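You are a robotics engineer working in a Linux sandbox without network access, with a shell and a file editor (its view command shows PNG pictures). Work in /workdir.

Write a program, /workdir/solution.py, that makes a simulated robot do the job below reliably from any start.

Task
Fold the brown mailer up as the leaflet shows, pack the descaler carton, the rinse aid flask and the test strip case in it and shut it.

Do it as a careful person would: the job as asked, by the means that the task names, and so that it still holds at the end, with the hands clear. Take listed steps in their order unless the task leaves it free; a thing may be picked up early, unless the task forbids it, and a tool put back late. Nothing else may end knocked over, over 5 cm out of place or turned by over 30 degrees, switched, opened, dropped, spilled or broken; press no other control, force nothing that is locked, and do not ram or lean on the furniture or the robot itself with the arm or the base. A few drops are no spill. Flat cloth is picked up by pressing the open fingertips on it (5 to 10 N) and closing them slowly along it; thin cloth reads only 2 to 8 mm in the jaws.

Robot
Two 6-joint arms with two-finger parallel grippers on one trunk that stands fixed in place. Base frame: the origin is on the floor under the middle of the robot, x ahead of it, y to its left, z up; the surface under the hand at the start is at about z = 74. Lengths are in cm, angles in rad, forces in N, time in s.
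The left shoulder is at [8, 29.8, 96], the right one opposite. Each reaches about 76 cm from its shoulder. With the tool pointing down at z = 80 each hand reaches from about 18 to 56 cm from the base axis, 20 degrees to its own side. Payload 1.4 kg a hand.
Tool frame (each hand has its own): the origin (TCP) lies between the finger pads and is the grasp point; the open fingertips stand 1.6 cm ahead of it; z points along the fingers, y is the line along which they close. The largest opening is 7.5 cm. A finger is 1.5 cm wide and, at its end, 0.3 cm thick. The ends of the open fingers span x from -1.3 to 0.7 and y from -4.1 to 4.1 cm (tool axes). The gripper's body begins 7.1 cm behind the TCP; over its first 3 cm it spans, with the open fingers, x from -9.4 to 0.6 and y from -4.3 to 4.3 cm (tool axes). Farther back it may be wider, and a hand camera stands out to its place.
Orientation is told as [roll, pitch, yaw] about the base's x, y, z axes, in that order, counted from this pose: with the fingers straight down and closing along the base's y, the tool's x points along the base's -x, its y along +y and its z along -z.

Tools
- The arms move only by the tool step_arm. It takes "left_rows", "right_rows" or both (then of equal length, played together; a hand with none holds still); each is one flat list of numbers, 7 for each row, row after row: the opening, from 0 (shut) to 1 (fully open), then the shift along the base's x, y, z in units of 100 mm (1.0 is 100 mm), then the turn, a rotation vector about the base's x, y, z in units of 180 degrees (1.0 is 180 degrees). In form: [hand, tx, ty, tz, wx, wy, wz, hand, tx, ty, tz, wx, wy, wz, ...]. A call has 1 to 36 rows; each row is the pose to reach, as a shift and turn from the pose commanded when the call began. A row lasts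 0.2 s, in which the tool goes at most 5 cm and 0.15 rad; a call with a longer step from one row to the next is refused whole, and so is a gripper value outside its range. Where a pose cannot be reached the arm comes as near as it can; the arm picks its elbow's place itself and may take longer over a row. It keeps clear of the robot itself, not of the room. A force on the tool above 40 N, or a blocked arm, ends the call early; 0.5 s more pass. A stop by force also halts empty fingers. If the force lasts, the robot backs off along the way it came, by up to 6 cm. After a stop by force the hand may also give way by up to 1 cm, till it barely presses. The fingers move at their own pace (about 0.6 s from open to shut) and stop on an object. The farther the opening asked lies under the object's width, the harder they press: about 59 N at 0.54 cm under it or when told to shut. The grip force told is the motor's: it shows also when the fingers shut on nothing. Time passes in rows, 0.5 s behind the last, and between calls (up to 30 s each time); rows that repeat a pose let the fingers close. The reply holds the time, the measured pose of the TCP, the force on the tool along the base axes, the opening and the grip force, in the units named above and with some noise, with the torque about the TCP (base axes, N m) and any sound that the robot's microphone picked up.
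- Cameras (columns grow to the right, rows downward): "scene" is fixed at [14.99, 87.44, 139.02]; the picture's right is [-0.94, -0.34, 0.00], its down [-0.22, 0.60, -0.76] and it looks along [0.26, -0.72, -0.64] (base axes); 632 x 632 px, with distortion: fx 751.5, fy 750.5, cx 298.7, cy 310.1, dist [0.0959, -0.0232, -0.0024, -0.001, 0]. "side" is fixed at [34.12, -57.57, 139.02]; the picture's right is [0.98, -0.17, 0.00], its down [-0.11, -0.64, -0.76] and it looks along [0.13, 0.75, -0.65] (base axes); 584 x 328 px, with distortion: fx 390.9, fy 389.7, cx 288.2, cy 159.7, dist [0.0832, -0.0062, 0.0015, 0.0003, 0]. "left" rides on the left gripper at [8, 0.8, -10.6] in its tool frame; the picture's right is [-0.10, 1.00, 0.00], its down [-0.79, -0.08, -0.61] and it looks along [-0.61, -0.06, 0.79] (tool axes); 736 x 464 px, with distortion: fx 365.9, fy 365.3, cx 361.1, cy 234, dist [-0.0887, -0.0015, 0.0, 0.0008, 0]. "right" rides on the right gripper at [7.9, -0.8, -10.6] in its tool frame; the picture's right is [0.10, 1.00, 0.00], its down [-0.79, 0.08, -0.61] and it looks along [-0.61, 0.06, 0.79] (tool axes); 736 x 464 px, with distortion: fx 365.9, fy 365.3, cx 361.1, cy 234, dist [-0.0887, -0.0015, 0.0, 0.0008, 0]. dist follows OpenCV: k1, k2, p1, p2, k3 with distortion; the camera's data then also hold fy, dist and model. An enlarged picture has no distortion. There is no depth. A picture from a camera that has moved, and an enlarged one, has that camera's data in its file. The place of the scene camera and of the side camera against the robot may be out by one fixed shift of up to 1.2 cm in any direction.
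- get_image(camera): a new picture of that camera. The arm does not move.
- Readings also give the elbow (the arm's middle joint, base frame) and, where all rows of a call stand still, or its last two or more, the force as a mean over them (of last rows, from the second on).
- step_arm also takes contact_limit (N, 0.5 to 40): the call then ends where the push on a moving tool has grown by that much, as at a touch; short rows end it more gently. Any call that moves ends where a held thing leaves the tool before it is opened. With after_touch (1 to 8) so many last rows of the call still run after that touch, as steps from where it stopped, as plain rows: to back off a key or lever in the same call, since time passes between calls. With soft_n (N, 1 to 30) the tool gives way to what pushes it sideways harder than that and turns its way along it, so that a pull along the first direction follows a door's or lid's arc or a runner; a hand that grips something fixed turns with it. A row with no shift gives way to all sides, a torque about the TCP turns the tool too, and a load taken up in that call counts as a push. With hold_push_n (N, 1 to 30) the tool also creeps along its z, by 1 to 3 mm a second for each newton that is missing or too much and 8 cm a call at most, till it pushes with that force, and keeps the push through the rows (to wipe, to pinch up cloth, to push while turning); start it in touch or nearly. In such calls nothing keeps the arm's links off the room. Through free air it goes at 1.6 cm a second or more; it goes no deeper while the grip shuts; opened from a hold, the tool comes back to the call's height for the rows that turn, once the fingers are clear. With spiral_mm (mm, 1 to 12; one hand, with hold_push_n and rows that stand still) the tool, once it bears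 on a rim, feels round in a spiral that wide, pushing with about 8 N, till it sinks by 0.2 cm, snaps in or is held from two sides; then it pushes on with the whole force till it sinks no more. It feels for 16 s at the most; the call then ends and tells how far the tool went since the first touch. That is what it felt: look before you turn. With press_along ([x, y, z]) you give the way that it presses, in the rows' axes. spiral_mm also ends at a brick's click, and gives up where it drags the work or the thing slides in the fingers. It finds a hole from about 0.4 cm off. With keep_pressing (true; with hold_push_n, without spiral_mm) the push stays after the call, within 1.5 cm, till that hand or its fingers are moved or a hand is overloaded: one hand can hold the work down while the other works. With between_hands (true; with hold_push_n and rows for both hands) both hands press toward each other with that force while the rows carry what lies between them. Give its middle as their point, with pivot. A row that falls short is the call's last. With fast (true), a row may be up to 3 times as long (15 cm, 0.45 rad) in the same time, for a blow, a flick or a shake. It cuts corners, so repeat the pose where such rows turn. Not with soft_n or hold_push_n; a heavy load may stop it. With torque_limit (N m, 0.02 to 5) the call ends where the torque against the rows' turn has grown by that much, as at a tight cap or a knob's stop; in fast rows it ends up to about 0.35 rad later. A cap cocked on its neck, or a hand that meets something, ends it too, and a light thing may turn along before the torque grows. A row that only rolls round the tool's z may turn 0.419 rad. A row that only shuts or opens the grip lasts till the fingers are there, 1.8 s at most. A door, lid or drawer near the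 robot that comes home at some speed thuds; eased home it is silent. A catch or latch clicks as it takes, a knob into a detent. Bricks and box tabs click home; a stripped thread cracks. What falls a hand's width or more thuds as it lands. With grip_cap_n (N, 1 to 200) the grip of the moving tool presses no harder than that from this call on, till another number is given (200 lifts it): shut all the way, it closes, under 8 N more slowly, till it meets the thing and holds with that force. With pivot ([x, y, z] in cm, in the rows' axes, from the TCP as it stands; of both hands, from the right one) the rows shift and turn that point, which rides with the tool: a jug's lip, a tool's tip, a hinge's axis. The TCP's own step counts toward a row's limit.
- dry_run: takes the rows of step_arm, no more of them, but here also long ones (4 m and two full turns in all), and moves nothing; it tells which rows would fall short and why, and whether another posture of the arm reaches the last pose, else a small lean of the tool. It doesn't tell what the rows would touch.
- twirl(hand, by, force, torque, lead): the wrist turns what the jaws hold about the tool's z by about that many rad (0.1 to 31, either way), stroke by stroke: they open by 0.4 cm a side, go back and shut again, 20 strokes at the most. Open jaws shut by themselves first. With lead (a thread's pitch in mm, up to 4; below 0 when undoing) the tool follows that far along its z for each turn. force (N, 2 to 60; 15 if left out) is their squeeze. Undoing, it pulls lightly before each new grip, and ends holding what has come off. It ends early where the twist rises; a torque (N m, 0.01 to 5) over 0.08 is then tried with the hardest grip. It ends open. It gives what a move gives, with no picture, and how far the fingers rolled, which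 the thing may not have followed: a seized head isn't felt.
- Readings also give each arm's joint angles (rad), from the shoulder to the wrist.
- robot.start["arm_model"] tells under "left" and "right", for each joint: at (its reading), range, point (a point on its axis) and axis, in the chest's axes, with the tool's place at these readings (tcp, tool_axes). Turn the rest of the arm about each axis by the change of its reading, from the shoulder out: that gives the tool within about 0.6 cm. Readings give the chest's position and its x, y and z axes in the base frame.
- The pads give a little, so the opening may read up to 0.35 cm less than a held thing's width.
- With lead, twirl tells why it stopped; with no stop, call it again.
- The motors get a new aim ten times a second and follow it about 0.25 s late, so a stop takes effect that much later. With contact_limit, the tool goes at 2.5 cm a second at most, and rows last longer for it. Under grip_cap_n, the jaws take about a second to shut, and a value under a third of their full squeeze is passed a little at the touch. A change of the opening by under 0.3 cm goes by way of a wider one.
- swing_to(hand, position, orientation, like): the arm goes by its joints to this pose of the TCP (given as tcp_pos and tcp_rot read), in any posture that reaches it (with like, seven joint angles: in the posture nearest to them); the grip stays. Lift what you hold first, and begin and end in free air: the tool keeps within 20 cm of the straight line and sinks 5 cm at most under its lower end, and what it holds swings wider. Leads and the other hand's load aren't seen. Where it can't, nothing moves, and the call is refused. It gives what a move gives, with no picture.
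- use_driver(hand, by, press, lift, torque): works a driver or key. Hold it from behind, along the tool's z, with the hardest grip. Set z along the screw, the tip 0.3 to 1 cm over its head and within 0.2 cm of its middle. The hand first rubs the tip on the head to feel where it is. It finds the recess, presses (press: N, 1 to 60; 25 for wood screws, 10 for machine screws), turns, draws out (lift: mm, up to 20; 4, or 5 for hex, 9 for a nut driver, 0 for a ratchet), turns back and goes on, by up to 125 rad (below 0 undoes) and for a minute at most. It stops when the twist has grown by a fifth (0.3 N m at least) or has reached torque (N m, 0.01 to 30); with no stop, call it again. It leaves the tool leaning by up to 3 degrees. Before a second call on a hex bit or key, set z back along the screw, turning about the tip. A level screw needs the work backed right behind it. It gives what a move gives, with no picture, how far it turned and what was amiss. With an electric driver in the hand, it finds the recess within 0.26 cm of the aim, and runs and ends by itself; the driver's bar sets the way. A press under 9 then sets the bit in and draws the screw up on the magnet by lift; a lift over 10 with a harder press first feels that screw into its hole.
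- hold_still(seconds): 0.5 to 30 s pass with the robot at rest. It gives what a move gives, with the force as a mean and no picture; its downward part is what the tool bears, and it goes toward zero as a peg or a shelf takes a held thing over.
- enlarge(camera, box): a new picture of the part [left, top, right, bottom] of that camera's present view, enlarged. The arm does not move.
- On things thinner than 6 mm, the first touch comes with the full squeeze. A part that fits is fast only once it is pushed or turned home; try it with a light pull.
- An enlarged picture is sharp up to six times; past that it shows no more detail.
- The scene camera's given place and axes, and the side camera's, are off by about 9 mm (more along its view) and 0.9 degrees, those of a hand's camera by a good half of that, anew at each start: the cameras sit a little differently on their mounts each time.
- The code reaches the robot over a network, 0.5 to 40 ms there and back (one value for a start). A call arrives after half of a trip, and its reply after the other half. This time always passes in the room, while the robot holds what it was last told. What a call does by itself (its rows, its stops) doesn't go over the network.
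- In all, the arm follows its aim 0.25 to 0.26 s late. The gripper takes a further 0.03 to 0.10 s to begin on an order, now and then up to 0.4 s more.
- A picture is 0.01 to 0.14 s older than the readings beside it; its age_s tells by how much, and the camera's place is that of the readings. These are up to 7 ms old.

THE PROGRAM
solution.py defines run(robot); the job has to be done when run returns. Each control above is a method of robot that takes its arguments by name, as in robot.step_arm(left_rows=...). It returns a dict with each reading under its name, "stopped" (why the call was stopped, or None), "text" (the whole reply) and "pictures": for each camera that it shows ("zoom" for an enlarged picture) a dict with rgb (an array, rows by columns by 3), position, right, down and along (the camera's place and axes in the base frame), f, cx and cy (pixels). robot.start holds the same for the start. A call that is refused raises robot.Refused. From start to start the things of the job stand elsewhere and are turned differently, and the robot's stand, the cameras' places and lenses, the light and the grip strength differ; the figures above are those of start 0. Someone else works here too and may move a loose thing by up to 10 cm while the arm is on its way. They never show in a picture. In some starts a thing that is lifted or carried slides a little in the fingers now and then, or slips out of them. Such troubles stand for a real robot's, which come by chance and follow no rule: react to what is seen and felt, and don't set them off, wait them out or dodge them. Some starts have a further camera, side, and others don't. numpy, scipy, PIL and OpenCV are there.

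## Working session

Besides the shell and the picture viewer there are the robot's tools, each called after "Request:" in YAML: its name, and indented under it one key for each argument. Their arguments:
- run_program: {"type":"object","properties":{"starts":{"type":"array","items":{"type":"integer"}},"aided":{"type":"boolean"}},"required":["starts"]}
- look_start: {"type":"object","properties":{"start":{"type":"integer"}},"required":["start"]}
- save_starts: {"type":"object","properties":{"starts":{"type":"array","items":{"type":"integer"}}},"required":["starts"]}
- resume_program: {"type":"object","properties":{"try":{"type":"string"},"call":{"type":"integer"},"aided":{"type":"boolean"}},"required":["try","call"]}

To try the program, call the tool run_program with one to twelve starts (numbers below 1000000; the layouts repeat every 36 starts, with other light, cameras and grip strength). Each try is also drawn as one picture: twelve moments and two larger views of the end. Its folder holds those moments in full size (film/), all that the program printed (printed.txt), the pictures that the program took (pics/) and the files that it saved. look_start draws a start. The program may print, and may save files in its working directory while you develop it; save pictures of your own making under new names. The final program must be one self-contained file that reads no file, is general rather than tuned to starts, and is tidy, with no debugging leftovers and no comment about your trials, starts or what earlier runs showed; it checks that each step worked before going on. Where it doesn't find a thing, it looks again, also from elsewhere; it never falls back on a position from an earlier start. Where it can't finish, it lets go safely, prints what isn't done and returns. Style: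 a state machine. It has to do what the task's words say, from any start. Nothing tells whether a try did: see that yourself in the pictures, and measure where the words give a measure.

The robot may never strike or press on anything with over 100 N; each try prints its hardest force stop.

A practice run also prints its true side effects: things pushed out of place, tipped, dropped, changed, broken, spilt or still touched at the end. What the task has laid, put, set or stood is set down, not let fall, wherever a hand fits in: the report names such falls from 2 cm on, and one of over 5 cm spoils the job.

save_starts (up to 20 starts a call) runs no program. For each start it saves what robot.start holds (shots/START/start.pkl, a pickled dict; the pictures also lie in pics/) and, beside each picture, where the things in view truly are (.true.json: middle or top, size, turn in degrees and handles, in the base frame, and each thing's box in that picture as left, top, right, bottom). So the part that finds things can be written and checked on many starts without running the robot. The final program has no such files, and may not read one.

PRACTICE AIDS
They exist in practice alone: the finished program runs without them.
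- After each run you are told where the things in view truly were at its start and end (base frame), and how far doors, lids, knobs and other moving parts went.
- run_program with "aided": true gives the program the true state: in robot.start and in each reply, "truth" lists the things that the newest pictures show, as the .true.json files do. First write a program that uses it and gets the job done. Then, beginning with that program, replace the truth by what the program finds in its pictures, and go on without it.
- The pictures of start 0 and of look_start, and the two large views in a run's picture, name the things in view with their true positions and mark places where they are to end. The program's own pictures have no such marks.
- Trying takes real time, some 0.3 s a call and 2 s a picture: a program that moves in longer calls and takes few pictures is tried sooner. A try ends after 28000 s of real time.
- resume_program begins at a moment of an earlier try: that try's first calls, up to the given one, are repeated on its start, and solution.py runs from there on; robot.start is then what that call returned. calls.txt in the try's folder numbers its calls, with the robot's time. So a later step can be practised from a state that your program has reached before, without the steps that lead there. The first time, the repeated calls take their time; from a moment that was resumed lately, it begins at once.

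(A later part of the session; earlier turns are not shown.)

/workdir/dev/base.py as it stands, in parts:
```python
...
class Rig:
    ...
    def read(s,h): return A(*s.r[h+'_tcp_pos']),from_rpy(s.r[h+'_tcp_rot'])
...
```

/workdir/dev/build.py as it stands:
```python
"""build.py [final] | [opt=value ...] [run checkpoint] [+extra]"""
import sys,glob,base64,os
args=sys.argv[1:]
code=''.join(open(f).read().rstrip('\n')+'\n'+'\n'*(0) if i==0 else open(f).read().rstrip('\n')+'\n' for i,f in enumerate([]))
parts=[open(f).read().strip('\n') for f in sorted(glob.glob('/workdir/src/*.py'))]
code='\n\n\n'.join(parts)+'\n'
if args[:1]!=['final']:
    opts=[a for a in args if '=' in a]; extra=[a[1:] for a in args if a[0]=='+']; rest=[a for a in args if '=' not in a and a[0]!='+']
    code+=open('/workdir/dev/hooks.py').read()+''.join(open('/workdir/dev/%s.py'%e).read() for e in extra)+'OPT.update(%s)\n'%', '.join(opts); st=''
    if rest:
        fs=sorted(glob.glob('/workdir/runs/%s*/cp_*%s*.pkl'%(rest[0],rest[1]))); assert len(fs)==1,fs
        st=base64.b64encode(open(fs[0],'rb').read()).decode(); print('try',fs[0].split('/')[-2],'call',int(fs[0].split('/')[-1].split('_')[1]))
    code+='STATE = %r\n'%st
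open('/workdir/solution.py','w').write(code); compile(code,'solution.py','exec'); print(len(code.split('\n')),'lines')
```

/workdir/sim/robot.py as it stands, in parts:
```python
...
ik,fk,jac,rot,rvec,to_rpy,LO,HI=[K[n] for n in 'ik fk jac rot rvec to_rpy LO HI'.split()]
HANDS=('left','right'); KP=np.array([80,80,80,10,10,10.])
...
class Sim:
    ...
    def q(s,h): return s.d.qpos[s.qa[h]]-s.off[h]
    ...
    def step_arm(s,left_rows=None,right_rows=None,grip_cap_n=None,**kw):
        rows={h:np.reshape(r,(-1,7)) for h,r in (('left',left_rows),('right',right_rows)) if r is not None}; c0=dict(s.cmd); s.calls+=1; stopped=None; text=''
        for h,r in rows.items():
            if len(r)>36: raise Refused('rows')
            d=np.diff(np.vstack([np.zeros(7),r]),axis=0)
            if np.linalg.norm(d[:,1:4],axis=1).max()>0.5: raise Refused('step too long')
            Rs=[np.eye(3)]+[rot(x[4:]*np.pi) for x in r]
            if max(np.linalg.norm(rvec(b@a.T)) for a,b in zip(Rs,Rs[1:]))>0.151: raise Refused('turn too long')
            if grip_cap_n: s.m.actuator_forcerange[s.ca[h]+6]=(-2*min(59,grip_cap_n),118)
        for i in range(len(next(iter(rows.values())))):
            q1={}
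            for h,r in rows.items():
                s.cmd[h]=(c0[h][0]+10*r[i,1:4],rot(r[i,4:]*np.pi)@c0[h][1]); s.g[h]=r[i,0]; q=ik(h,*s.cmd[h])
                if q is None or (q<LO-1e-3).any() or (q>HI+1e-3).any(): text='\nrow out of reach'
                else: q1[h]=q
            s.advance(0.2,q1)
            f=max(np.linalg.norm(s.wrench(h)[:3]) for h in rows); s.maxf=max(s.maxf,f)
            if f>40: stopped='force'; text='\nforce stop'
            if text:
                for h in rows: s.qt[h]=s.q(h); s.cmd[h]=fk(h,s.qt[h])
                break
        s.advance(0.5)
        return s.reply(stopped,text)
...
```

```bash
cd /workdir; head -150 /tmp/off20.txt | cut -c1-170 | grep -v "settle\|park" | head -110
```

```text
   0 t   0 STATE survey
   2 t   1   look survey:27 (41.6 -2.1 -83) 
   2 t   1 STATE inspect
   4 t   7   look inspect:69 (41.6 -2.1 -83) 
   4 t   7 STATE pry front
   5 t   9    pry>begin>go_over>reach:171 l e[ 0. -0.  0.] F[-10.  -6.   2.] w7.50 | 
   5 t   9   look pry>begin:171 (41.6 -2.1 -83) 
   6 t  10    pry>begin:171 l e[ 0. -0.  0.] F[1. 2. 6.] w7.50 | 
   7 t  13    pry:173 l e[0.4 0.3 0. ] F[ 3.  3. 25.] w7.50 | 
   8 t  14    pry:175 l e[0.4 0.5 0. ] F[-8. -8. 27.] w6.30 | 
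   9 t  18    pry:176 l e[ 0.4  0.3 -0.1] F[ -9. -13.  24.] w6.22 | F32
  10 t  21    pry>let_go:177 l e[ 0.  0. -0.] F[ 9. 11. -0.] w7.50 | F8
  10 t  21 STATE inspect
  11 t  23   look inspect:69 (41.4 -2.1 -83) F8
  11 t  23 STATE fold front
  12 t  27    fold>hold>begin>go_over>reach:182 l e[-0.  0. -0.] F[-13. -15.  -2.] w7.50 | 
  12 t  27   look fold>hold>begin:182 (41.4 -2.1 -83) F8
  13 t  28    fold>hold>begin:182 l e[0. 0. 0.] F[2. 3. 4.] w7.50 | 
  14 t  31    fold>hold:182 l e[0.2 0.2 0. ] F[ 0.  2. 30.] w7.49 | 
  15 t  33    fold>begin>go_over>reach:183 r e[-0.  0.  0.] F[ 2. -1.  9.] w7.50 | 
  15 t  33   look fold>begin:183 (41.4 -2.1 -83) F8
  16 t  35    fold>begin:183 r e[-0. -0.  0.] F[ 1.  2. 10.] w7.50 | 
  17 t  36    fold:185 r e[0.  0.1 0. ] F[  3. -16.   7.] w7.51 | 
  18 t  41    fold:186 r e[-0.9  4.2  2.9] F[  2. -16.   7.] w3.01 | F79 mailer[41.7, -2.2, 74.1] y-81 t0
  18 t  41         hits right_mid1/front_wall 2N
  19 t  51    wait 10 | 
  20 t  54    fold>let_go:188 r e[-0.1  0.3  0.3] F[-3.  1. -8.] w4.50 | F44
  20 t  54         hits right_mid1/front_wall 2N; right_tail1/front_wall 2N
  21 t  57    fold>let_go:189 l e[-0.2 -0.1 -0.1] F[-3. -3. -5.] w7.50 | 
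  21 t  57 STATE inspect
  23 t  63   look inspect:69 (41.9 -2.2 -80) F44
  23 t  63 STATE fold front
  24 t  67    fold>hold>begin>go_over>reach:182 l e[-0.  0. -0.] F[-13. -13.  -2.] w7.50 | 
  24 t  67   look fold>hold>begin:182 (41.9 -2.2 -80) F44
  25 t  68    fold>hold>begin:182 l e[0. 0. 0.] F[1. 3. 5.] w7.50 | 
  26 t  71    fold>hold:182 l e[0.2 0.1 0. ] F[ 0.  2. 30.] w7.49 | 
  27 t  76    fold>begin>go_over>reach:183 r e[ 0. -0.  0.] F[ 2. -1.  8.] w5.69 | 
  27 t  76   look fold>begin:183 (41.9 -2.2 -80) F44
  28 t  78    fold>begin:183 r e[-0.  0.  0.] F[2. 1. 9.] w5.69 | 
  29 t  79    fold:185 r e[-0.1 -1.3 -0.7] F[  1. -12.   6.] w5.70 | F59
  30 t  83    fold:186 r e[ 0.4  2.7 -0.3] F[  5. -22.  22.] w3.02 | F121
  30 t  83         hits left_mid-1/front_wall 11N
  31 t  93    wait 10 | mailer[42.0, -2.2, 74.1] y-80 t0
  32 t  96    fold>let_go:188 r e[-0.  -0.1  0. ] F[-2.  1. -8.] w4.50 | F71
  32 t  96         hits left_mid-1/front_wall 7N
  33 t  99    fold>let_go:189 l e[-0.1 -0.  -0. ] F[-2. -2. -5.] w7.50 | 
  33 t  99 STATE inspect
  35 t 108   look inspect:69 (42.0 -2.2 -80) F71
  35 t 108 STATE fold front
  36 t 112    fold>hold>begin>go_over>reach:182 l e[ 0. -0. -0.] F[-13. -13.  -2.] w7.50 | 
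  36 t 112   look fold>hold>begin:182 (42.0 -2.2 -80) F71
  37 t 114    fold>hold>begin:182 l e[0. 0. 0.] F[1. 3. 5.] w7.50 | 
  38 t 116    fold>hold:182 l e[0.2 0.1 0. ] F[ 0.  2. 30.] w7.49 | 
  39 t 121    fold>begin>go_over>reach:183 r e[-0. -0.  0.] F[ 2. -1.  8.] w3.70 | 
  39 t 121   look fold>begin:183 (42.0 -2.2 -80) F71
  40 t 123    fold>begin:183 r e[-0.  0.  0.] F[2. 0. 8.] w3.70 | 
  41 t 124    fold:185 r e[-0.2 -1.5 -0.7] F[  0. -12.   4.] w3.70 | F88
  42 t 127    fold:186 r e[ 0.5  2.6 -0.4] F[  4. -21.  21.] w3.01 | F122
  42 t 127         hits left_mid-1/front_wall 13N
  43 t 137    wait 10 | 
  44 t 140    fold>let_go:188 r e[ 0. -0.  0.] F[-2.  1. -8.] w4.50 | F72
  44 t 140         hits left_mid-1/front_wall 7N
  45 t 143    fold>let_go:189 l e[-0.1 -0.  -0. ] F[-2. -2. -5.] w7.50 | 
  45 t 143 STATE inspect
  47 t 152   look inspect:69 (42.1 -2.2 -80) F72
  47 t 152 STATE carry
  48 t 154    carry>go_over>reach:195 l e[ 0. -0. -0.] F[-13.  -4.   0.] w4.00 | 
  49 t 155    carry>begin>go_over>reach:197 l e[-0. -0. -0.] F[-13.  -4.   0.] w4.00 | 
  49 t 155   look carry>begin:197 (42.1 -2.2 -80) F72
  50 t 157    carry>begin:197 l e[0. 0. 0.] F[ 2. -0.  5.] w4.00 | 
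  51 t 158    carry>shut_on:198 l e[ 0.  -0.1  0. ] F[ 2. -0.  5.] w0.25 | 
  52 t 160    carry:200 l e[-0.  -0.1  0.1] F[9. 4. 1.] w0.25 | mailer[38.7, -0.1, 74.2] y-90 t0
  54 t 163    carry>let_go:204 l e[-0.1 -0.  -0. ] F[-1.  1. -6.] w3.00 | 
  54 t 163 STATE inspect
  55 t 165   look inspect:69 (38.6 -0.1 -90) F72
  55 t 165 STATE pry right wing
  56 t 168    pry>begin>go_over>reach:171 r e[ 0.  -0.  -0.1] F[  7. -15.   1.] w7.20 | 
  56 t 168   look pry>begin:171 (38.6 -0.1 -90) F72
  57 t 170    pry>begin:171 r e[-0.   0.1  0.2] F[-0.  3.  4.] w7.20 | 
  59 t 173    pry:173 r e[-0.1  0.3  0. ] F[-4.  9. 25.] w7.20 | 
  60 t 174    pry:175 r e[-0.2  0.3  0. ] F[ 5. -9. 25.] w6.16 | 
  61 t 177    pry:176 r e[0. 0. 0.] F[-4.  5.  0.] w5.46 | rw32
  61 t 177 SETBACK
  61 t 177 STATE recover
  62 t 179    recover:52 r e[-0.  -0.1 -0.1] F[ 7. -6. -6.] w7.46 | rw8
  62 t 179 STATE inspect
  63 t 182   look inspect:69 (38.6 -0.1 -90) F72 rw8
  63 t 182 STATE fold right wing
  64 t 185    fold>hold>begin>go_over>reach:182 l e[-0.   0.8 -0. ] F[ -7. -15.  -0.] w7.50 | 
  64 t 185   look fold>hold>begin:182 (38.6 -0.1 -90) F72 rw8
  65 t 187    fold>hold>begin:182 l e[0.2 1.1 0.3] F[0. 3. 4.] w7.50 | 
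  70 t 193    fold>hold:182 l e[0.4 1.2 0. ] F[ -5. -15.  31.] w7.50 | 
  71 t 196    fold>begin>go_over>reach:183 r e[ 0.  -0.1  0. ] F[ -0. -14.   3.] w0.08 | 
  71 t 196   look fold>begin:183 (38.6 -0.1 -90) F72 rw8
  72 t 198    fold>begin:183 r e[0.  0.1 0.1] F[-0.  2.  5.] w0.08 | 
  73 t 199    fold:185 r e[-0.2  0.1  0.2] F[ 8. -9.  1.] w0.07 | rw10
  74 t 204    fold:186 r e[-0.4  0.3  0.3] F[  6. -14.  10.] w0.08 | rw172
  75 t 210    wait 6 | 
  76 t 213    fold>let_go:188 r e[ 0. -0. -0.] F[-3. 13. -2.] w4.50 | rw98
  77 t 216    fold>let_go:189 l e[0.4 1.  0.1] F[-0. -3. -5.] w7.50 | 
  77 t 216 STATE inspect
  79 t 222   look inspect:69 (38.6 0.0 -90) F72 rw98
  79 t 222 STATE pry left wing
  80 t 225    pry>begin>go_over>reach:171 l e[0.4 1.1 0.2] F[ -7. -14.   1.] w7.20 | 
  80 t 225   look pry>begin:171 (38.6 0.0 -90) F72 rw98
  81 t 226    pry>begin:171 l e[ 0.2  0.7 -0.3] F[0. 3. 5.] w7.20 | 
  86 t 232    pry:173 l e[0.4 1.2 0. ] F[ 2.  3. 25.] w7.20 | 
  87 t 234    pry:175 l e[0.4 1.1 0. ] F[-4. -8. 26.] w5.93 | 
  88 t 238    pry:176 l e[0.4 1.1 0.1] F[-19. -24.  23.] w5.58 | lw33
  89 t 240    pry>let_go:177 l e[0.4 1.  0.2] F[11. 18.  1.] w7.50 | lw12
```

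```bash
cd /workdir; python3 - <<'E'
p='sim/robot.py'; s=open(p).read()
s=s.replace("for h in rows: s.qt[h]=s.q(h); s.cmd[h]=fk(h,s.qt[h])","for h in HANDS if stopped else rows: s.qt[h]=s.q(h); s.cmd[h]=fk(h,s.qt[h])")
open(p,'w').write(s)
E
sed -i '/^code=.*enumerate(\[\]))$/d' dev/build.py; python3 dev/build.py until=420
```

```text
2326 lines
```

Request:
run_program:
  starts: [0,1,2,3,4,5,6,7,8,9,10,11]
  aided: true

```text
start 0: the program ran to its end; ended at 79 s after 67 calls; force stops 0; side effects: none; picture: runs/057_start0/film.png
truly, at the start (base frame, cm): brown mailer middle [40.9, 17.5, 74.1], turned 122.0 degrees; descaler carton middle [32.3, -14.8, 74.9], turned 130.0 degrees; brown mailer inside top [40.5, 17.3, 74.3], turned 122.0 degrees; rinse aid flask middle [35.6, 48.7, 75.0], turned -142.0 degrees; test strip case middle [57.8, -12.6, 74.8], turned -137.0 degrees; brown mailer left lid wing middle [32.0, -1.3, 74.1], turned to 0.0 degrees (shut 90.0, open 0.0); brown mailer tuck flap middle [18.9, 3.8, 74.1], turned to -0.0 degrees (shut 90.0, open 0.0); brown mailer right back ear middle [27.2, 23.0, 74.1], turned to 0.0 degrees (shut 90.0, open 0.0); brown mailer right outer wall middle [33.8, 28.8, 74.1], turned to -0.0 degrees (shut 90.0, open 0.0); brown mailer right wall top middle [31.8, 32.0, 74.1], turned to 0.0 degrees (shut 90.0, open 0.0); brown mailer lid middle [26.0, 8.2, 74.1], turned to -0.0 degrees (shut 90.0, open 0.0); brown mailer right inner wall middle [29.8, 35.1, 74.1], turned to 0.0 degrees (shut 90.0, open 0.0); brown mailer left back ear middle [39.8, 2.8, 74.1], turned to 0.0 degrees (shut 90.0, open 0.0); brown mailer right lid wing middle [20.0, 17.8, 74.1], turned to 0.0 degrees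 (shut 90.0, open 0.0); brown mailer right front ear middle [41.9, 32.2, 74.1], turned to -0.0 degrees (shut 90.0, open 0.0); brown mailer back wall middle [33.3, 12.8, 74.1], turned to -0.0 degrees (shut 90.0, open 0.0)
truly, at the end (base frame, cm): brown mailer middle [40.9, 17.5, 74.1], turned 122.0 degrees; descaler carton middle [32.3, -14.8, 74.9], turned 130.0 degrees; brown mailer inside top [40.5, 17.3, 74.3], turned 122.0 degrees; rinse aid flask middle [35.6, 48.7, 75.0], turned -142.0 degrees; test strip case middle [57.8, -12.6, 74.8], turned -137.0 degrees; brown mailer right back ear middle [27.2, 23.0, 74.1], turned to 0.0 degrees (shut 90.0, open 0.0); brown mailer right outer wall middle [33.8, 28.8, 74.1], turned to -0.0 degrees (shut 90.0, open 0.0); brown mailer right wall top middle [31.8, 32.0, 74.1], turned to 0.0 degrees (shut 90.0, open 0.0); brown mailer right inner wall middle [29.8, 35.1, 74.1], turned to 0.0 degrees (shut 90.0, open 0.0); brown mailer right lid wing middle [20.0, 17.8, 74.1], turned to 0.0 degrees (shut 90.0, open 0.0); brown mailer back wall middle [33.3, 12.8, 74.1], turned to -0.0 degrees (shut 90.0, open 0.0); brown mailer right front ear middle [41.9, 32.2, 74.1], turned to -0.0 degrees (shut 90.0, open 0.0); brown mailer lid middle [26.0, 8.2, 74.1], turned to -0.0 degrees (shut 90.0, open 0.0); brown mailer front wall middle [48.3, 22.2, 74.1], turned to 0.0 degrees (shut 90.0, open 0.0); linen caddy middle [38.8, -43.4, 76.0], turned 0.0 degrees; brown mailer tuck flap middle [18.9, 3.8, 74.1], turned to -0.0 degrees (shut 90.0, open 0.0)
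truly, parts that move: brown mailer left lid wing turns from 90 (shut) to 0 (open) degrees: 0 at the start, 0 to 0 on the way, 0 at the end; brown mailer tuck flap turns from 90 (shut) to 0 (open) degrees: -0 at the start, -0 to -0 on the way, -0 at the end; brown mailer right back ear turns from 90 (shut) to 0 (open) degrees: 0 at the start, 0 to 0 on the way, 0 at the end; brown mailer right outer wall turns from 90 (shut) to 0 (open) degrees: -0 at the start, -0 to -0 on the way, -0 at the end; brown mailer right wall top turns from 90 (shut) to 0 (open) degrees: 0 at the start, 0 to 0 on the way, 0 at the end; brown mailer lid turns from 90 (shut) to 0 (open) degrees: -0 at the start, -0 to -0 on the way, -0 at the end; brown mailer right inner wall turns from 90 (shut) to 0 (open) degrees: 0 at the start, 0 to 0 on the way, 0 at the end; brown mailer left back ear turns from 90 (shut) to 0 (open) degrees: 0 at the start, 0 to 0 on the way, 0 at the end
survey: an arm fell short
survey: an arm fell short
survey: an arm fell short
survey: an arm fell short
survey: an arm fell short
Not done: the step "survey" keeps failing. Not packed: test strip case, descaler carton, rinse aid flask. The mailer is not shut.
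surve@0 ! surve@15 ! surve@29 ! surve@43 ! surve@58 ! end t79

start 1: the program ran to its end; ended at 80 s after 67 calls; force stops 0; side effects: none; picture: runs/057_start1/film.png
truly, at the start (base frame, cm): brown mailer middle [30.0, -0.6, 74.1], turned -74.0 degrees; descaler carton middle [26.3, -23.9, 74.9], turned -179.0 degrees; brown mailer inside top [30.3, -0.5, 74.3], turned -74.0 degrees; rinse aid flask middle [34.7, 37.6, 75.0], turned 48.0 degrees; test strip case middle [48.7, -32.1, 74.8], turned -3.0 degrees; brown mailer left back ear middle [35.0, 13.3, 74.1], turned to 0.0 degrees (shut 90.0, open 0.0); brown mailer right inner wall middle [35.8, -20.6, 74.1], turned to 0.0 degrees (shut 90.0, open 0.0); brown mailer left outer wall middle [26.2, 12.2, 74.1], turned to -0.0 degrees (shut 90.0, open 0.0); brown mailer right wall top middle [34.7, -17.0, 74.1], turned to 0.0 degrees (shut 90.0, open 0.0); brown mailer left wall top middle [25.2, 15.8, 74.1], turned to 0.0 degrees (shut 90.0, open 0.0); brown mailer back wall middle [38.5, 1.9, 74.1], turned to -0.0 degrees (shut 90.0, open 0.0); brown mailer right outer wall middle [33.7, -13.4, 74.1], turned to -0.0 degrees (shut 90.0, open 0.0); brown mailer left inner wall middle [24.2, 19.4, 74.1], turned to 0.0 degrees (shut 90.0, open 0.0); brown mailer left lid wing middle [43.6, 15.1, 74.1], turned to 0.0 degrees (shut 90.0, open 0.0); brown mailer left front ear middle [18.3, 8.4, 74.1], turned to -0.0 degrees (shut 90.0, open 0.0); brown mailer right back ear middle [41.6, -9.6, 74.1], turned to 0.0 degrees (shut 90.0, open 0.0)
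truly, at the end (base frame, cm): brown mailer middle [30.0, -0.6, 74.1], turned -74.0 degrees; descaler carton middle [26.3, -23.9, 74.9], turned -179.0 degrees; brown mailer inside top [30.3, -0.5, 74.3], turned -74.0 degrees; rinse aid flask middle [34.7, 37.6, 75.0], turned 48.0 degrees; test strip case middle [48.7, -32.1, 74.8], turned -3.0 degrees; brown mailer right inner wall middle [35.8, -20.6, 74.1], turned to 0.0 degrees (shut 90.0, open 0.0); brown mailer left inner wall middle [24.2, 19.4, 74.1], turned to 0.0 degrees (shut 90.0, open 0.0); brown mailer right wall top middle [34.7, -17.0, 74.1], turned to 0.0 degrees (shut 90.0, open 0.0); brown mailer left wall top middle [25.2, 15.8, 74.1], turned to 0.0 degrees (shut 90.0, open 0.0); brown mailer right front ear middle [24.9, -14.4, 74.1], turned to -0.0 degrees (shut 90.0, open 0.0); brown mailer right outer wall middle [33.7, -13.4, 74.1], turned to -0.0 degrees (shut 90.0, open 0.0); brown mailer left back ear middle [35.0, 13.3, 74.1], turned to 0.0 degrees (shut 90.0, open 0.0); brown mailer left outer wall middle [26.2, 12.2, 74.1], turned to -0.0 degrees (shut 90.0, open 0.0); brown mailer left lid wing middle [43.6, 15.1, 74.1], turned to 0.0 degrees (shut 90.0, open 0.0); brown mailer right back ear middle [41.6, -9.6, 74.1], turned to 0.0 degrees (shut 90.0, open 0.0); brown mailer left front ear middle [18.3, 8.4, 74.1], turned to -0.0 degrees (shut 90.0, open 0.0)
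truly, parts that move: brown mailer left back ear turns from 90 (shut) to 0 (open) degrees: 0 at the start, 0 to 0 on the way, 0 at the end; brown mailer right inner wall turns from 90 (shut) to 0 (open) degrees: 0 at the start, 0 to 0 on the way, 0 at the end; brown mailer left outer wall turns from 90 (shut) to 0 (open) degrees: -0 at the start, -0 to -0 on the way, -0 at the end; brown mailer right wall top turns from 90 (shut) to 0 (open) degrees: 0 at the start, 0 to 0 on the way, 0 at the end; brown mailer left wall top turns from 90 (shut) to 0 (open) degrees: 0 at the start, 0 to 0 on the way, 0 at the end; brown mailer back wall turns from 90 (shut) to 0 (open) degrees: -0 at the start, -0 to -0 on the way, -0 at the end; brown mailer right outer wall turns from 90 (shut) to 0 (open) degrees: -0 at the start, -0 to -0 on the way, -0 at the end; brown mailer left inner wall turns from 90 (shut) to 0 (open) degrees: 0 at the start, 0 to 0 on the way, 0 at the end
survey: an arm fell short
survey: an arm fell short
survey: an arm fell short
survey: an arm fell short
survey: an arm fell short
Not done: the step "survey" keeps failing. Not packed: test strip case, descaler carton, rinse aid flask. The mailer is not shut.
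surve@0 ! surve@16 ! surve@30 ! surve@45 ! surve@59 ! end t80

start 2: the program ran to its end; ended at 77 s after 67 calls; force stops 0; side effects: none; picture: runs/057_start2/film.png
truly, at the start (base frame, cm): brown mailer middle [36.7, 19.4, 74.1], turned -73.0 degrees; descaler carton middle [29.2, -22.4, 74.9], turned -132.0 degrees; brown mailer inside top [37.0, 19.5, 74.3], turned -73.0 degrees; rinse aid flask middle [43.4, 39.6, 75.0], turned 20.0 degrees; test strip case middle [28.2, -8.0, 74.8], turned 64.0 degrees; brown mailer left front ear middle [24.8, 28.2, 74.1], turned to -0.0 degrees (shut 90.0, open 0.0); brown mailer left outer wall middle [32.7, 32.1, 74.1], turned to -0.0 degrees (shut 90.0, open 0.0); brown mailer front wall middle [28.2, 16.8, 74.1], turned to 0.0 degrees (shut 90.0, open 0.0); brown mailer left wall top middle [31.6, 35.7, 74.1], turned to 0.0 degrees (shut 90.0, open 0.0); brown mailer right front ear middle [31.9, 5.5, 74.1], turned to -0.0 degrees (shut 90.0, open 0.0); brown mailer left inner wall middle [30.5, 39.3, 74.1], turned to 0.0 degrees (shut 90.0, open 0.0); brown mailer left back ear middle [41.5, 33.3, 74.1], turned to 0.0 degrees (shut 90.0, open 0.0); brown mailer back wall middle [45.1, 22.0, 74.1], turned to -0.0 degrees (shut 90.0, open 0.0); brown mailer right inner wall middle [42.8, -0.5, 74.1], turned to 0.0 degrees (shut 90.0, open 0.0); brown mailer right wall top middle [41.7, 3.1, 74.1], turned to 0.0 degrees (shut 90.0, open 0.0); brown mailer right outer wall middle [40.6, 6.7, 74.1], turned to -0.0 degrees (shut 90.0, open 0.0)
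truly, at the end (base frame, cm): brown mailer middle [36.7, 19.4, 74.1], turned -73.0 degrees; descaler carton middle [29.2, -22.4, 74.9], turned -132.0 degrees; brown mailer inside top [37.0, 19.5, 74.3], turned -73.0 degrees; rinse aid flask middle [43.4, 39.6, 75.0], turned 20.0 degrees; test strip case middle [28.2, -8.0, 74.8], turned 64.0 degrees; brown mailer left front ear middle [24.8, 28.2, 74.1], turned to -0.0 degrees (shut 90.0, open 0.0); brown mailer front wall middle [28.2, 16.8, 74.1], turned to 0.0 degrees (shut 90.0, open 0.0); brown mailer left outer wall middle [32.7, 32.1, 74.1], turned to -0.0 degrees (shut 90.0, open 0.0); brown mailer left wall top middle [31.6, 35.7, 74.1], turned to 0.0 degrees (shut 90.0, open 0.0); brown mailer left back ear middle [41.5, 33.3, 74.1], turned to 0.0 degrees (shut 90.0, open 0.0); brown mailer left inner wall middle [30.5, 39.3, 74.1], turned to 0.0 degrees (shut 90.0, open 0.0); brown mailer back wall middle [45.1, 22.0, 74.1], turned to -0.0 degrees (shut 90.0, open 0.0); brown mailer right front ear middle [31.9, 5.5, 74.1], turned to -0.0 degrees (shut 90.0, open 0.0); brown mailer right outer wall middle [40.6, 6.7, 74.1], turned to -0.0 degrees (shut 90.0, open 0.0); brown mailer right back ear middle [48.5, 10.6, 74.1], turned to 0.0 degrees (shut 90.0, open 0.0); brown mailer left lid wing middle [50.1, 35.3, 74.1], turned to 0.0 degrees (shut 90.0, open 0.0)
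truly, parts that move: brown mailer left front ear turns from 90 (shut) to 0 (open) degrees: -0 at the start, -0 to -0 on the way, -0 at the end; brown mailer left outer wall turns from 90 (shut) to 0 (open) degrees: -0 at the start, -0 to -0 on the way, -0 at the end; brown mailer front wall turns from 90 (shut) to 0 (open) degrees: 0 at the start, 0 to 0 on the way, 0 at the end; brown mailer left wall top turns from 90 (shut) to 0 (open) degrees: 0 at the start, 0 to 0 on the way, 0 at the end; brown mailer right front ear turns from 90 (shut) to 0 (open) degrees: -0 at the start, -0 to -0 on the way, -0 at the end; brown mailer left inner wall turns from 90 (shut) to 0 (open) degrees: 0 at the start, 0 to 0 on the way, 0 at the end; brown mailer left back ear turns from 90 (shut) to 0 (open) degrees: 0 at the start, 0 to 0 on the way, 0 at the end; brown mailer back wall turns from 90 (shut) to 0 (open) degrees: -0 at the start, -0 to -0 on the way, -0 at the end
survey: an arm fell short
survey: an arm fell short
survey: an arm fell short
survey: an arm fell short
survey: an arm fell short
Not done: the step "survey" keeps failing. Not packed: test strip case, descaler carton, rinse aid flask. The mailer is not shut.
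surve@0 ! surve@14 ! surve@28 ! surve@42 ! surve@56 ! end t77

start 3: the program ran to its end; ended at 79 s after 67 calls; force stops 0; side effects: none; picture: runs/057_start3/film.png
truly, at the start (base frame, cm): brown mailer middle [36.5, 4.5, 74.1], turned -19.0 degrees; descaler carton middle [37.1, -23.5, 74.9], turned 20.0 degrees; brown mailer inside top [36.6, 4.9, 74.3], turned -19.0 degrees; rinse aid flask middle [23.1, 27.3, 75.0], turned 118.0 degrees; test strip case middle [50.5, -18.8, 74.8], turned 56.0 degrees; brown mailer left back ear middle [28.0, 16.5, 74.1], turned to 0.0 degrees (shut 90.0, open 0.0); brown mailer front wall middle [33.7, -3.9, 74.1], turned to 0.0 degrees (shut 90.0, open 0.0); brown mailer left outer wall middle [23.9, 8.7, 74.1], turned to -0.0 degrees (shut 90.0, open 0.0); brown mailer back wall middle [39.3, 12.9, 74.1], turned to -0.0 degrees (shut 90.0, open 0.0); brown mailer left wall top middle [20.3, 9.9, 74.1], turned to -0.0 degrees (shut 90.0, open 0.0); brown mailer left lid wing middle [31.4, 24.7, 74.1], turned to 0.0 degrees (shut 90.0, open 0.0); brown mailer right front ear middle [45.0, -7.5, 74.1], turned to -0.0 degrees (shut 90.0, open 0.0); brown mailer left front ear middle [22.5, 0.0, 74.1], turned to -0.0 degrees (shut 90.0, open 0.0); brown mailer lid middle [42.1, 21.2, 74.1], turned to -0.0 degrees (shut 90.0, open 0.0); brown mailer left inner wall middle [16.8, 11.1, 74.1], turned to -0.0 degrees (shut 90.0, open 0.0); brown mailer right back ear middle [50.6, 9.0, 74.1], turned to 0.0 degrees (shut 90.0, open 0.0)
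truly, at the end (base frame, cm): brown mailer middle [36.5, 4.5, 74.1], turned -19.0 degrees; descaler carton middle [37.1, -23.5, 74.9], turned 20.0 degrees; brown mailer inside top [36.6, 4.9, 74.3], turned -19.0 degrees; rinse aid flask middle [23.1, 27.3, 75.0], turned 118.0 degrees; test strip case middle [50.5, -18.8, 74.8], turned 56.0 degrees; brown mailer left lid wing middle [31.4, 24.7, 74.1], turned to 0.0 degrees (shut 90.0, open 0.0); brown mailer left back ear middle [28.0, 16.5, 74.1], turned to 0.0 degrees (shut 90.0, open 0.0); brown mailer lid middle [42.1, 21.2, 74.1], turned to -0.0 degrees (shut 90.0, open 0.0); brown mailer back wall middle [39.3, 12.9, 74.1], turned to -0.0 degrees (shut 90.0, open 0.0); brown mailer tuck flap middle [44.7, 29.0, 74.1], turned to -0.0 degrees (shut 90.0, open 0.0); brown mailer left outer wall middle [23.9, 8.7, 74.1], turned to -0.0 degrees (shut 90.0, open 0.0); brown mailer left wall top middle [20.3, 9.9, 74.1], turned to -0.0 degrees (shut 90.0, open 0.0); brown mailer left inner wall middle [16.8, 11.1, 74.1], turned to -0.0 degrees (shut 90.0, open 0.0); brown mailer front wall middle [33.7, -3.9, 74.1], turned to 0.0 degrees (shut 90.0, open 0.0); brown mailer right front ear middle [45.0, -7.5, 74.1], turned to -0.0 degrees (shut 90.0, open 0.0); brown mailer right lid wing middle [52.8, 17.6, 74.1], turned to 0.0 degrees (shut 90.0, open 0.0)
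truly, parts that move: brown mailer left back ear turns from 90 (shut) to 0 (open) degrees: 0 at the start, 0 to 0 on the way, 0 at the end; brown mailer front wall turns from 90 (shut) to 0 (open) degrees: 0 at the start, 0 to 0 on the way, 0 at the end; brown mailer left outer wall turns from 90 (shut) to 0 (open) degrees: -0 at the start, -0 to -0 on the way, -0 at the end; brown mailer back wall turns from 90 (shut) to 0 (open) degrees: -0 at the start, -0 to -0 on the way, -0 at the end; brown mailer left wall top turns from 90 (shut) to 0 (open) degrees: -0 at the start, -0 to -0 on the way, -0 at the end; brown mailer left lid wing turns from 90 (shut) to 0 (open) degrees: 0 at the start, 0 to 0 on the way, 0 at the end; brown mailer right front ear turns from 90 (shut) to 0 (open) degrees: -0 at the start, -0 to -0 on the way, -0 at the end; brown mailer left front ear turns from 90 (shut) to 0 (open) degrees: -0 at the start, -0 to -0 on the way, -0 at the end
survey: an arm fell short
survey: an arm fell short
survey: an arm fell short
survey: an arm fell short
survey: an arm fell short
Not done: the step "survey" keeps failing. Not packed: test strip case, descaler carton, rinse aid flask. The mailer is not shut.
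surve@0 ! surve@15 ! surve@30 ! surve@44 ! surve@58 ! end t79

start 4: the program ran to its end; ended at 68 s after 58 calls; force stops 0; side effects: none; picture: runs/057_start4/film.png
truly, at the start (base frame, cm): brown mailer middle [41.3, -7.1, 74.1], turned -96.0 degrees; descaler carton middle [66.6, -27.4, 74.9], turned 160.0 degrees; brown mailer inside top [41.7, -7.2, 74.3], turned -96.0 degrees; rinse aid flask middle [38.1, 27.7, 75.0], turned 13.0 degrees; test strip case middle [53.6, -32.5, 74.8], turned 150.0 degrees; brown mailer left front ear middle [34.0, 5.7, 74.1], turned to -0.0 degrees (shut 90.0, open 0.0); brown mailer front wall middle [32.6, -6.1, 74.1], turned to 0.0 degrees (shut 90.0, open 0.0); brown mailer left outer wall middle [42.8, 6.1, 74.1], turned to -0.0 degrees (shut 90.0, open 0.0); brown mailer left wall top middle [43.2, 9.9, 74.1], turned to 0.0 degrees (shut 90.0, open 0.0); brown mailer left inner wall middle [43.6, 13.6, 74.1], turned to 0.0 degrees (shut 90.0, open 0.0); brown mailer right inner wall middle [39.0, -27.8, 74.1], turned to 0.0 degrees (shut 90.0, open 0.0); brown mailer left back ear middle [51.3, 3.7, 74.1], turned to 0.0 degrees (shut 90.0, open 0.0); brown mailer right front ear middle [31.4, -18.0, 74.1], turned to -0.0 degrees (shut 90.0, open 0.0); linen caddy middle [48.7, -63.5, 76.0], turned 0.0 degrees; brown mailer back wall middle [50.1, -8.1, 74.1], turned to -0.0 degrees (shut 90.0, open 0.0); brown mailer right wall top middle [39.5, -24.1, 74.1], turned to 0.0 degrees (shut 90.0, open 0.0)
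truly, at the end (base frame, cm): brown mailer middle [41.3, -7.1, 74.1], turned -96.0 degrees; descaler carton middle [66.6, -27.4, 74.9], turned 160.0 degrees; brown mailer inside top [41.7, -7.2, 74.3], turned -96.0 degrees; rinse aid flask middle [38.1, 27.7, 75.0], turned 13.0 degrees; test strip case middle [53.6, -32.5, 74.8], turned 150.0 degrees; brown mailer right front ear middle [31.4, -18.0, 74.1], turned to -0.0 degrees (shut 90.0, open 0.0); brown mailer right wall top middle [39.5, -24.1, 74.1], turned to 0.0 degrees (shut 90.0, open 0.0); brown mailer right inner wall middle [39.0, -27.8, 74.1], turned to 0.0 degrees (shut 90.0, open 0.0); brown mailer right outer wall middle [39.9, -20.3, 74.1], turned to -0.0 degrees (shut 90.0, open 0.0); brown mailer left inner wall middle [43.6, 13.6, 74.1], turned to 0.0 degrees (shut 90.0, open 0.0); brown mailer front wall middle [32.6, -6.1, 74.1], turned to 0.0 degrees (shut 90.0, open 0.0); brown mailer left front ear middle [34.0, 5.7, 74.1], turned to -0.0 degrees (shut 90.0, open 0.0); brown mailer right back ear middle [48.7, -19.9, 74.1], turned to 0.0 degrees (shut 90.0, open 0.0); brown mailer left wall top middle [43.2, 9.9, 74.1], turned to 0.0 degrees (shut 90.0, open 0.0); brown mailer left outer wall middle [42.8, 6.1, 74.1], turned to -0.0 degrees (shut 90.0, open 0.0); brown mailer back wall middle [50.1, -8.1, 74.1], turned to -0.0 degrees (shut 90.0, open 0.0)
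truly, parts that move: brown mailer left front ear turns from 90 (shut) to 0 (open) degrees: -0 at the start, -0 to -0 on the way, -0 at the end; brown mailer front wall turns from 90 (shut) to 0 (open) degrees: 0 at the start, 0 to 0 on the way, 0 at the end; brown mailer left outer wall turns from 90 (shut) to 0 (open) degrees: -0 at the start, -0 to -0 on the way, -0 at the end; brown mailer left wall top turns from 90 (shut) to 0 (open) degrees: 0 at the start, 0 to 0 on the way, 0 at the end; brown mailer left inner wall turns from 90 (shut) to 0 (open) degrees: 0 at the start, 0 to 0 on the way, 0 at the end; brown mailer right inner wall turns from 90 (shut) to 0 (open) degrees: 0 at the start, 0 to 0 on the way, 0 at the end; brown mailer left back ear turns from 90 (shut) to 0 (open) degrees: 0 at the start, 0 to 0 on the way, 0 at the end; brown mailer right front ear turns from 90 (shut) to 0 (open) degrees: -0 at the start, -0 to -0 on the way, -0 at the end
survey: the left hand has seen too little of the blank
survey: the left hand has seen too little of the blank
survey: the left hand has seen too little of the blank
survey: the left hand has seen too little of the blank
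survey: the left hand has seen too little of the blank
Not done: the step "survey" keeps failing. Not packed: test strip case, descaler carton, rinse aid flask. The mailer is not shut.
surve@0 ! surve@15 ! surve@26 ! surve@38 ! surve@50 ! end t68

start 5: the program ran to its end; ended at 40 s after 48 calls; force stops 0; side effects: none; picture: runs/057_start5/film.png
truly, at the start (base frame, cm): brown mailer middle [42.0, -16.5, 74.1], turned -94.0 degrees; descaler carton middle [52.0, -37.9, 74.9], turned 28.0 degrees; brown mailer inside top [42.4, -16.5, 74.3], turned -94.0 degrees; rinse aid flask middle [65.3, 17.0, 75.0], turned -40.0 degrees; test strip case middle [64.9, -38.4, 74.8], turned 87.0 degrees; brown mailer right front ear middle [32.5, -27.7, 74.1], turned to -0.0 degrees (shut 90.0, open 0.0); brown mailer left front ear middle [34.2, -4.0, 74.1], turned to -0.0 degrees (shut 90.0, open 0.0); brown mailer right outer wall middle [41.1, -29.8, 74.1], turned to -0.0 degrees (shut 90.0, open 0.0); brown mailer right wall top middle [40.8, -33.5, 74.1], turned to 0.0 degrees (shut 90.0, open 0.0); brown mailer right inner wall middle [40.5, -37.2, 74.1], turned to 0.0 degrees (shut 90.0, open 0.0); brown mailer front wall middle [33.2, -15.8, 74.1], turned to 0.0 degrees (shut 90.0, open 0.0); brown mailer left outer wall middle [43.0, -3.2, 74.1], turned to -0.0 degrees (shut 90.0, open 0.0); brown mailer left wall top middle [43.3, 0.6, 74.1], turned to 0.0 degrees (shut 90.0, open 0.0); brown mailer left inner wall middle [43.6, 4.3, 74.1], turned to 0.0 degrees (shut 90.0, open 0.0); brown mailer right back ear middle [49.9, -29.0, 74.1], turned to 0.0 degrees (shut 90.0, open 0.0); brown mailer back wall middle [50.9, -17.1,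 74.1], turned to -0.0 degrees (shut 90.0, open 0.0)
truly, at the end (base frame, cm): brown mailer middle [42.0, -16.5, 74.1], turned -94.0 degrees; descaler carton middle [52.0, -37.9, 74.9], turned 28.0 degrees; brown mailer inside top [42.4, -16.5, 74.3], turned -94.0 degrees; rinse aid flask middle [65.3, 17.0, 75.0], turned -40.0 degrees; test strip case middle [64.9, -38.4, 74.8], turned 87.0 degrees; brown mailer right front ear middle [32.5, -27.7, 74.1], turned to -0.0 degrees (shut 90.0, open 0.0); brown mailer front wall middle [33.2, -15.8, 74.1], turned to 0.0 degrees (shut 90.0, open 0.0); brown mailer right outer wall middle [41.1, -29.8, 74.1], turned to -0.0 degrees (shut 90.0, open 0.0); brown mailer right wall top middle [40.8, -33.5, 74.1], turned to 0.0 degrees (shut 90.0, open 0.0); brown mailer right inner wall middle [40.5, -37.2, 74.1], turned to 0.0 degrees (shut 90.0, open 0.0); brown mailer right back ear middle [49.9, -29.0, 74.1], turned to 0.0 degrees (shut 90.0, open 0.0); brown mailer left front ear middle [34.2, -4.0, 74.1], turned to -0.0 degrees (shut 90.0, open 0.0); brown mailer back wall middle [50.9, -17.1, 74.1], turned to -0.0 degrees (shut 90.0, open 0.0); brown mailer left outer wall middle [43.0, -3.2, 74.1], turned to -0.0 degrees (shut 90.0, open 0.0); brown mailer left inner wall middle [43.6, 4.3, 74.1], turned to 0.0 degrees (shut 90.0, open 0.0); brown mailer left wall top middle [43.3, 0.6, 74.1], turned to 0.0 degrees (shut 90.0, open 0.0)
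truly, parts that move: brown mailer right front ear turns from 90 (shut) to 0 (open) degrees: -0 at the start, -0 to -0 on the way, -0 at the end; brown mailer left front ear turns from 90 (shut) to 0 (open) degrees: -0 at the start, -0 to -0 on the way, -0 at the end; brown mailer right outer wall turns from 90 (shut) to 0 (open) degrees: -0 at the start, -0 to -0 on the way, -0 at the end; brown mailer right wall top turns from 90 (shut) to 0 (open) degrees: 0 at the start, 0 to 0 on the way, 0 at the end; brown mailer right inner wall turns from 90 (shut) to 0 (open) degrees: 0 at the start, 0 to 0 on the way, 0 at the end; brown mailer front wall turns from 90 (shut) to 0 (open) degrees: 0 at the start, 0 to 0 on the way, 0 at the end; brown mailer left outer wall turns from 90 (shut) to 0 (open) degrees: -0 at the start, -0 to -0 on the way, -0 at the end; brown mailer left wall top turns from 90 (shut) to 0 (open) degrees: 0 at the start, 0 to 0 on the way, 0 at the end
survey: the left hand has seen too little of the blank
survey: the left hand has seen too little of the blank
survey: the left hand has seen too little of the blank
survey: the left hand has seen too little of the blank
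survey: the left hand has seen too little of the blank
Not done: the step "survey" keeps failing. Not packed: test strip case, descaler carton, rinse aid flask. The mailer is not shut.
surve@0 ! surve@9 ! surve@15 ! surve@21 ! surve@27 ! end t40

start 6: the program ran to its end; ended at 80 s after 67 calls; force stops 0; side effects: none; picture: runs/057_start6/film.png
truly, at the start (base frame, cm): brown mailer middle [33.0, 20.6, 74.1], turned -132.0 degrees; descaler carton middle [33.8, -8.5, 74.9], turned 7.0 degrees; brown mailer inside top [33.3, 20.4, 74.3], turned -132.0 degrees; rinse aid flask middle [34.0, 48.2, 75.0], turned -6.0 degrees; test strip case middle [51.6, -11.7, 74.8], turned -180.0 degrees; brown mailer left front ear middle [34.6, 35.3, 74.1], turned to -0.0 degrees (shut 90.0, open 0.0); brown mailer front wall middle [26.5, 26.6, 74.1], turned to 0.0 degrees (shut 90.0, open 0.0); brown mailer left outer wall middle [42.0, 30.5, 74.1], turned to -0.0 degrees (shut 90.0, open 0.0); brown mailer left wall top middle [44.5, 33.3, 74.1], turned to 0.0 degrees (shut 90.0, open 0.0); brown mailer right back ear middle [31.5, 6.0, 74.1], turned to 0.0 degrees (shut 90.0, open 0.0); brown mailer right inner wall middle [19.1, 5.2, 74.1], turned to -0.0 degrees (shut 90.0, open 0.0); brown mailer right wall top middle [21.6, 8.0, 74.1], turned to -0.0 degrees (shut 90.0, open 0.0); brown mailer left inner wall middle [47.0, 36.1, 74.1], turned to 0.0 degrees (shut 90.0, open 0.0); brown mailer right lid wing middle [38.5, 0.5, 74.1], turned to 0.0 degrees (shut 90.0, open 0.0); brown mailer right outer wall middle [24.1, 10.8, 74.1], turned to -0.0 degrees (shut 90.0, open 0.0); brown mailer left back ear middle [47.5, 23.6, 74.1],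 turned to 0.0 degrees (shut 90.0, open 0.0)
truly, at the end (base frame, cm): brown mailer middle [33.0, 20.6, 74.1], turned -132.0 degrees; descaler carton middle [33.8, -8.5, 74.9], turned 7.0 degrees; brown mailer inside top [33.3, 20.4, 74.3], turned -132.0 degrees; rinse aid flask middle [34.0, 48.2, 75.0], turned -6.0 degrees; test strip case middle [51.6, -11.7, 74.8], turned -180.0 degrees; brown mailer front wall middle [26.5, 26.6, 74.1], turned to 0.0 degrees (shut 90.0, open 0.0); brown mailer left front ear middle [34.6, 35.3, 74.1], turned to -0.0 degrees (shut 90.0, open 0.0); brown mailer right front ear middle [18.6, 17.7, 74.1], turned to -0.0 degrees (shut 90.0, open 0.0); brown mailer back wall middle [39.6, 14.7, 74.1], turned to -0.0 degrees (shut 90.0, open 0.0); brown mailer left outer wall middle [42.0, 30.5, 74.1], turned to -0.0 degrees (shut 90.0, open 0.0); brown mailer right outer wall middle [24.1, 10.8, 74.1], turned to -0.0 degrees (shut 90.0, open 0.0); brown mailer left wall top middle [44.5, 33.3, 74.1], turned to 0.0 degrees (shut 90.0, open 0.0); brown mailer left back ear middle [47.5, 23.6, 74.1], turned to 0.0 degrees (shut 90.0, open 0.0); brown mailer right wall top middle [21.6, 8.0, 74.1], turned to -0.0 degrees (shut 90.0, open 0.0); brown mailer right back ear middle [31.5, 6.0, 74.1], turned to 0.0 degrees (shut 90.0, open 0.0); brown mailer left inner wall middle [47.0, 36.1, 74.1], turned to 0.0 degrees (shut 90.0, open 0.0)
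truly, parts that move: brown mailer left front ear turns from 90 (shut) to 0 (open) degrees: -0 at the start, -0 to -0 on the way, -0 at the end; brown mailer front wall turns from 90 (shut) to 0 (open) degrees: 0 at the start, 0 to 0 on the way, 0 at the end; brown mailer left outer wall turns from 90 (shut) to 0 (open) degrees: -0 at the start, -0 to -0 on the way, -0 at the end; brown mailer left wall top turns from 90 (shut) to 0 (open) degrees: 0 at the start, 0 to 0 on the way, 0 at the end; brown mailer right back ear turns from 90 (shut) to 0 (open) degrees: 0 at the start, 0 to 0 on the way, 0 at the end; brown mailer right inner wall turns from 90 (shut) to 0 (open) degrees: -0 at the start, -0 to -0 on the way, -0 at the end; brown mailer right wall top turns from 90 (shut) to 0 (open) degrees: -0 at the start, -0 to -0 on the way, -0 at the end; brown mailer left inner wall turns from 90 (shut) to 0 (open) degrees: 0 at the start, 0 to 0 on the way, 0 at the end
survey: an arm fell short
survey: an arm fell short
survey: an arm fell short
survey: an arm fell short
survey: an arm fell short
Not done: the step "survey" keeps failing. Not packed: test strip case, descaler carton, rinse aid flask. The mailer is not shut.
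surve@0 ! surve@16 ! surve@30 ! surve@44 ! surve@58 ! end t80

start 7: the program ran to its end; ended at 428 s after 295 calls; force stops 0; side effects: none; picture: runs/057_start7/film.png
truly, at the start (base frame, cm): brown mailer middle [36.3, 6.9, 74.1], turned -83.0 degrees; descaler carton middle [30.7, -24.2, 74.9], turned -39.0 degrees; brown mailer inside top [36.7, 7.0, 74.3], turned -83.0 degrees; rinse aid flask middle [34.3, 41.3, 75.0], turned -22.0 degrees; test strip case middle [52.2, -18.2, 74.8], turned 65.0 degrees; brown mailer right front ear middle [29.1, -6.0, 74.1], turned to -0.0 degrees (shut 90.0, open 0.0); brown mailer right wall top middle [38.4, -10.0, 74.1], turned to 0.0 degrees (shut 90.0, open 0.0); brown mailer right outer wall middle [37.9, -6.3, 74.1], turned to -0.0 degrees (shut 90.0, open 0.0); brown mailer right inner wall middle [38.9, -13.7, 74.1], turned to 0.0 degrees (shut 90.0, open 0.0); brown mailer left front ear middle [26.2, 17.6, 74.1], turned to -0.0 degrees (shut 90.0, open 0.0); brown mailer left outer wall middle [34.6, 20.1, 74.1], turned to -0.0 degrees (shut 90.0, open 0.0); brown mailer front wall middle [27.5, 5.8, 74.1], turned to 0.0 degrees (shut 90.0, open 0.0); brown mailer left wall top middle [34.1, 23.9, 74.1], turned to 0.0 degrees (shut 90.0, open 0.0); brown mailer right back ear middle [46.4, -3.8, 74.1], turned to 0.0 degrees (shut 90.0, open 0.0); brown mailer left inner wall middle [33.7, 27.6, 74.1], turned to 0.0 degrees (shut 90.0, open 0.0); brown mailer left back ear middle [43.4, 19.8, 74.1], turned to 0.0 degrees (shut 90.0, open 0.0)
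truly, at the end (base frame, cm): brown mailer middle [36.2, 0.2, 74.2], turned -90.0 degrees; descaler carton middle [24.5, -23.3, 74.9], turned 89.0 degrees; brown mailer inside top [36.6, 0.2, 74.3], turned -90.0 degrees; rinse aid flask middle [34.3, 41.3, 75.0], turned -22.0 degrees; test strip case middle [52.9, -24.3, 74.8], turned -2.0 degrees; brown mailer left front ear middle [30.1, 12.2, 77.4], turned to 0.1 degrees (shut 90.0, open 0.0); brown mailer right front ear middle [29.9, -11.6, 77.4], turned to 0.0 degrees (shut 90.0, open 0.0); brown mailer left inner wall middle [36.3, 21.1, 74.2], turned to -0.0 degrees (shut 90.0, open 0.0); brown mailer right inner wall middle [36.0, -20.6, 74.2], turned to 0.0 degrees (shut 90.0, open 0.0); brown mailer left wall top middle [36.3, 17.3, 74.2], turned to 0.0 degrees (shut 90.0, open 0.0); brown mailer right wall top middle [36.1, -16.8, 74.2], turned to -0.0 degrees (shut 90.0, open 0.0); brown mailer left outer wall middle [36.3, 13.5, 74.2], turned to 0.0 degrees (shut 90.0, open 0.0); brown mailer right outer wall middle [36.1, -13.1, 74.2], turned to 0.0 degrees (shut 90.0, open 0.0); brown mailer left back ear middle [45.0, 12.1, 74.2], turned to 0.2 degrees (shut 90.0, open 0.0); brown mailer front wall middle [30.0, 0.3, 77.5], turned to 76.9 degrees (shut 90.0, open 0.0); brown mailer right back ear middle [44.8, -11.7, 74.2], turned to 0.2 degrees (shut 90.0, open 0.0)
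truly, parts that move: brown mailer right front ear turns from 90 (shut) to 0 (open) degrees: -0 at the start, -0 to -0 on the way, 0 at the end; brown mailer right wall top turns from 90 (shut) to 0 (open) degrees: 0 at the start, 0 to 0 on the way, -0 at the end; brown mailer right outer wall turns from 90 (shut) to 0 (open) degrees: -0 at the start, -0 to 0.2 on the way, 0 at the end; brown mailer right inner wall turns from 90 (shut) to 0 (open) degrees: 0 at the start, 0 to 0 on the way, 0 at the end; brown mailer left front ear turns from 90 (shut) to 0 (open) degrees: -0 at the start, -0 to 0.2 on the way, 0.1 at the end; brown mailer left outer wall turns from 90 (shut) to 0 (open) degrees: -0 at the start, -0 to 0.2 on the way, 0 at the end; brown mailer front wall turns from 90 (shut) to 0 (open) degrees: 0 at the start, 0 to 131.4 on the way, 76.9 at the end; brown mailer left wall top turns from 90 (shut) to 0 (open) degrees: 0 at the start, 0 to 0.1 on the way, 0 at the end
survey: an arm fell short
survey: the right hand has seen too little of the blank
survey: an arm fell short
shift test strip case: the test strip case is not in the jaws
shift test strip case: the test strip case lies elsewhere now
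fold right wing: an arm was stopped
fold left wing: an arm was stopped
fold left wing: an arm was stopped
halted ('fold', 'left wing')
surve@0 ! surve@21 ! surve@61 ! surve@78 shift.tsc@132 ! shift.tsc@150 ! shift.tsc@157 shift.dc@181 pry.f@206 fold.f@228 carry@272 pry.rw@289 fold.rw@314 ! fold.rw@328 pry.lw@374 fold.lw@396 ! fold.lw@411 ! end t428

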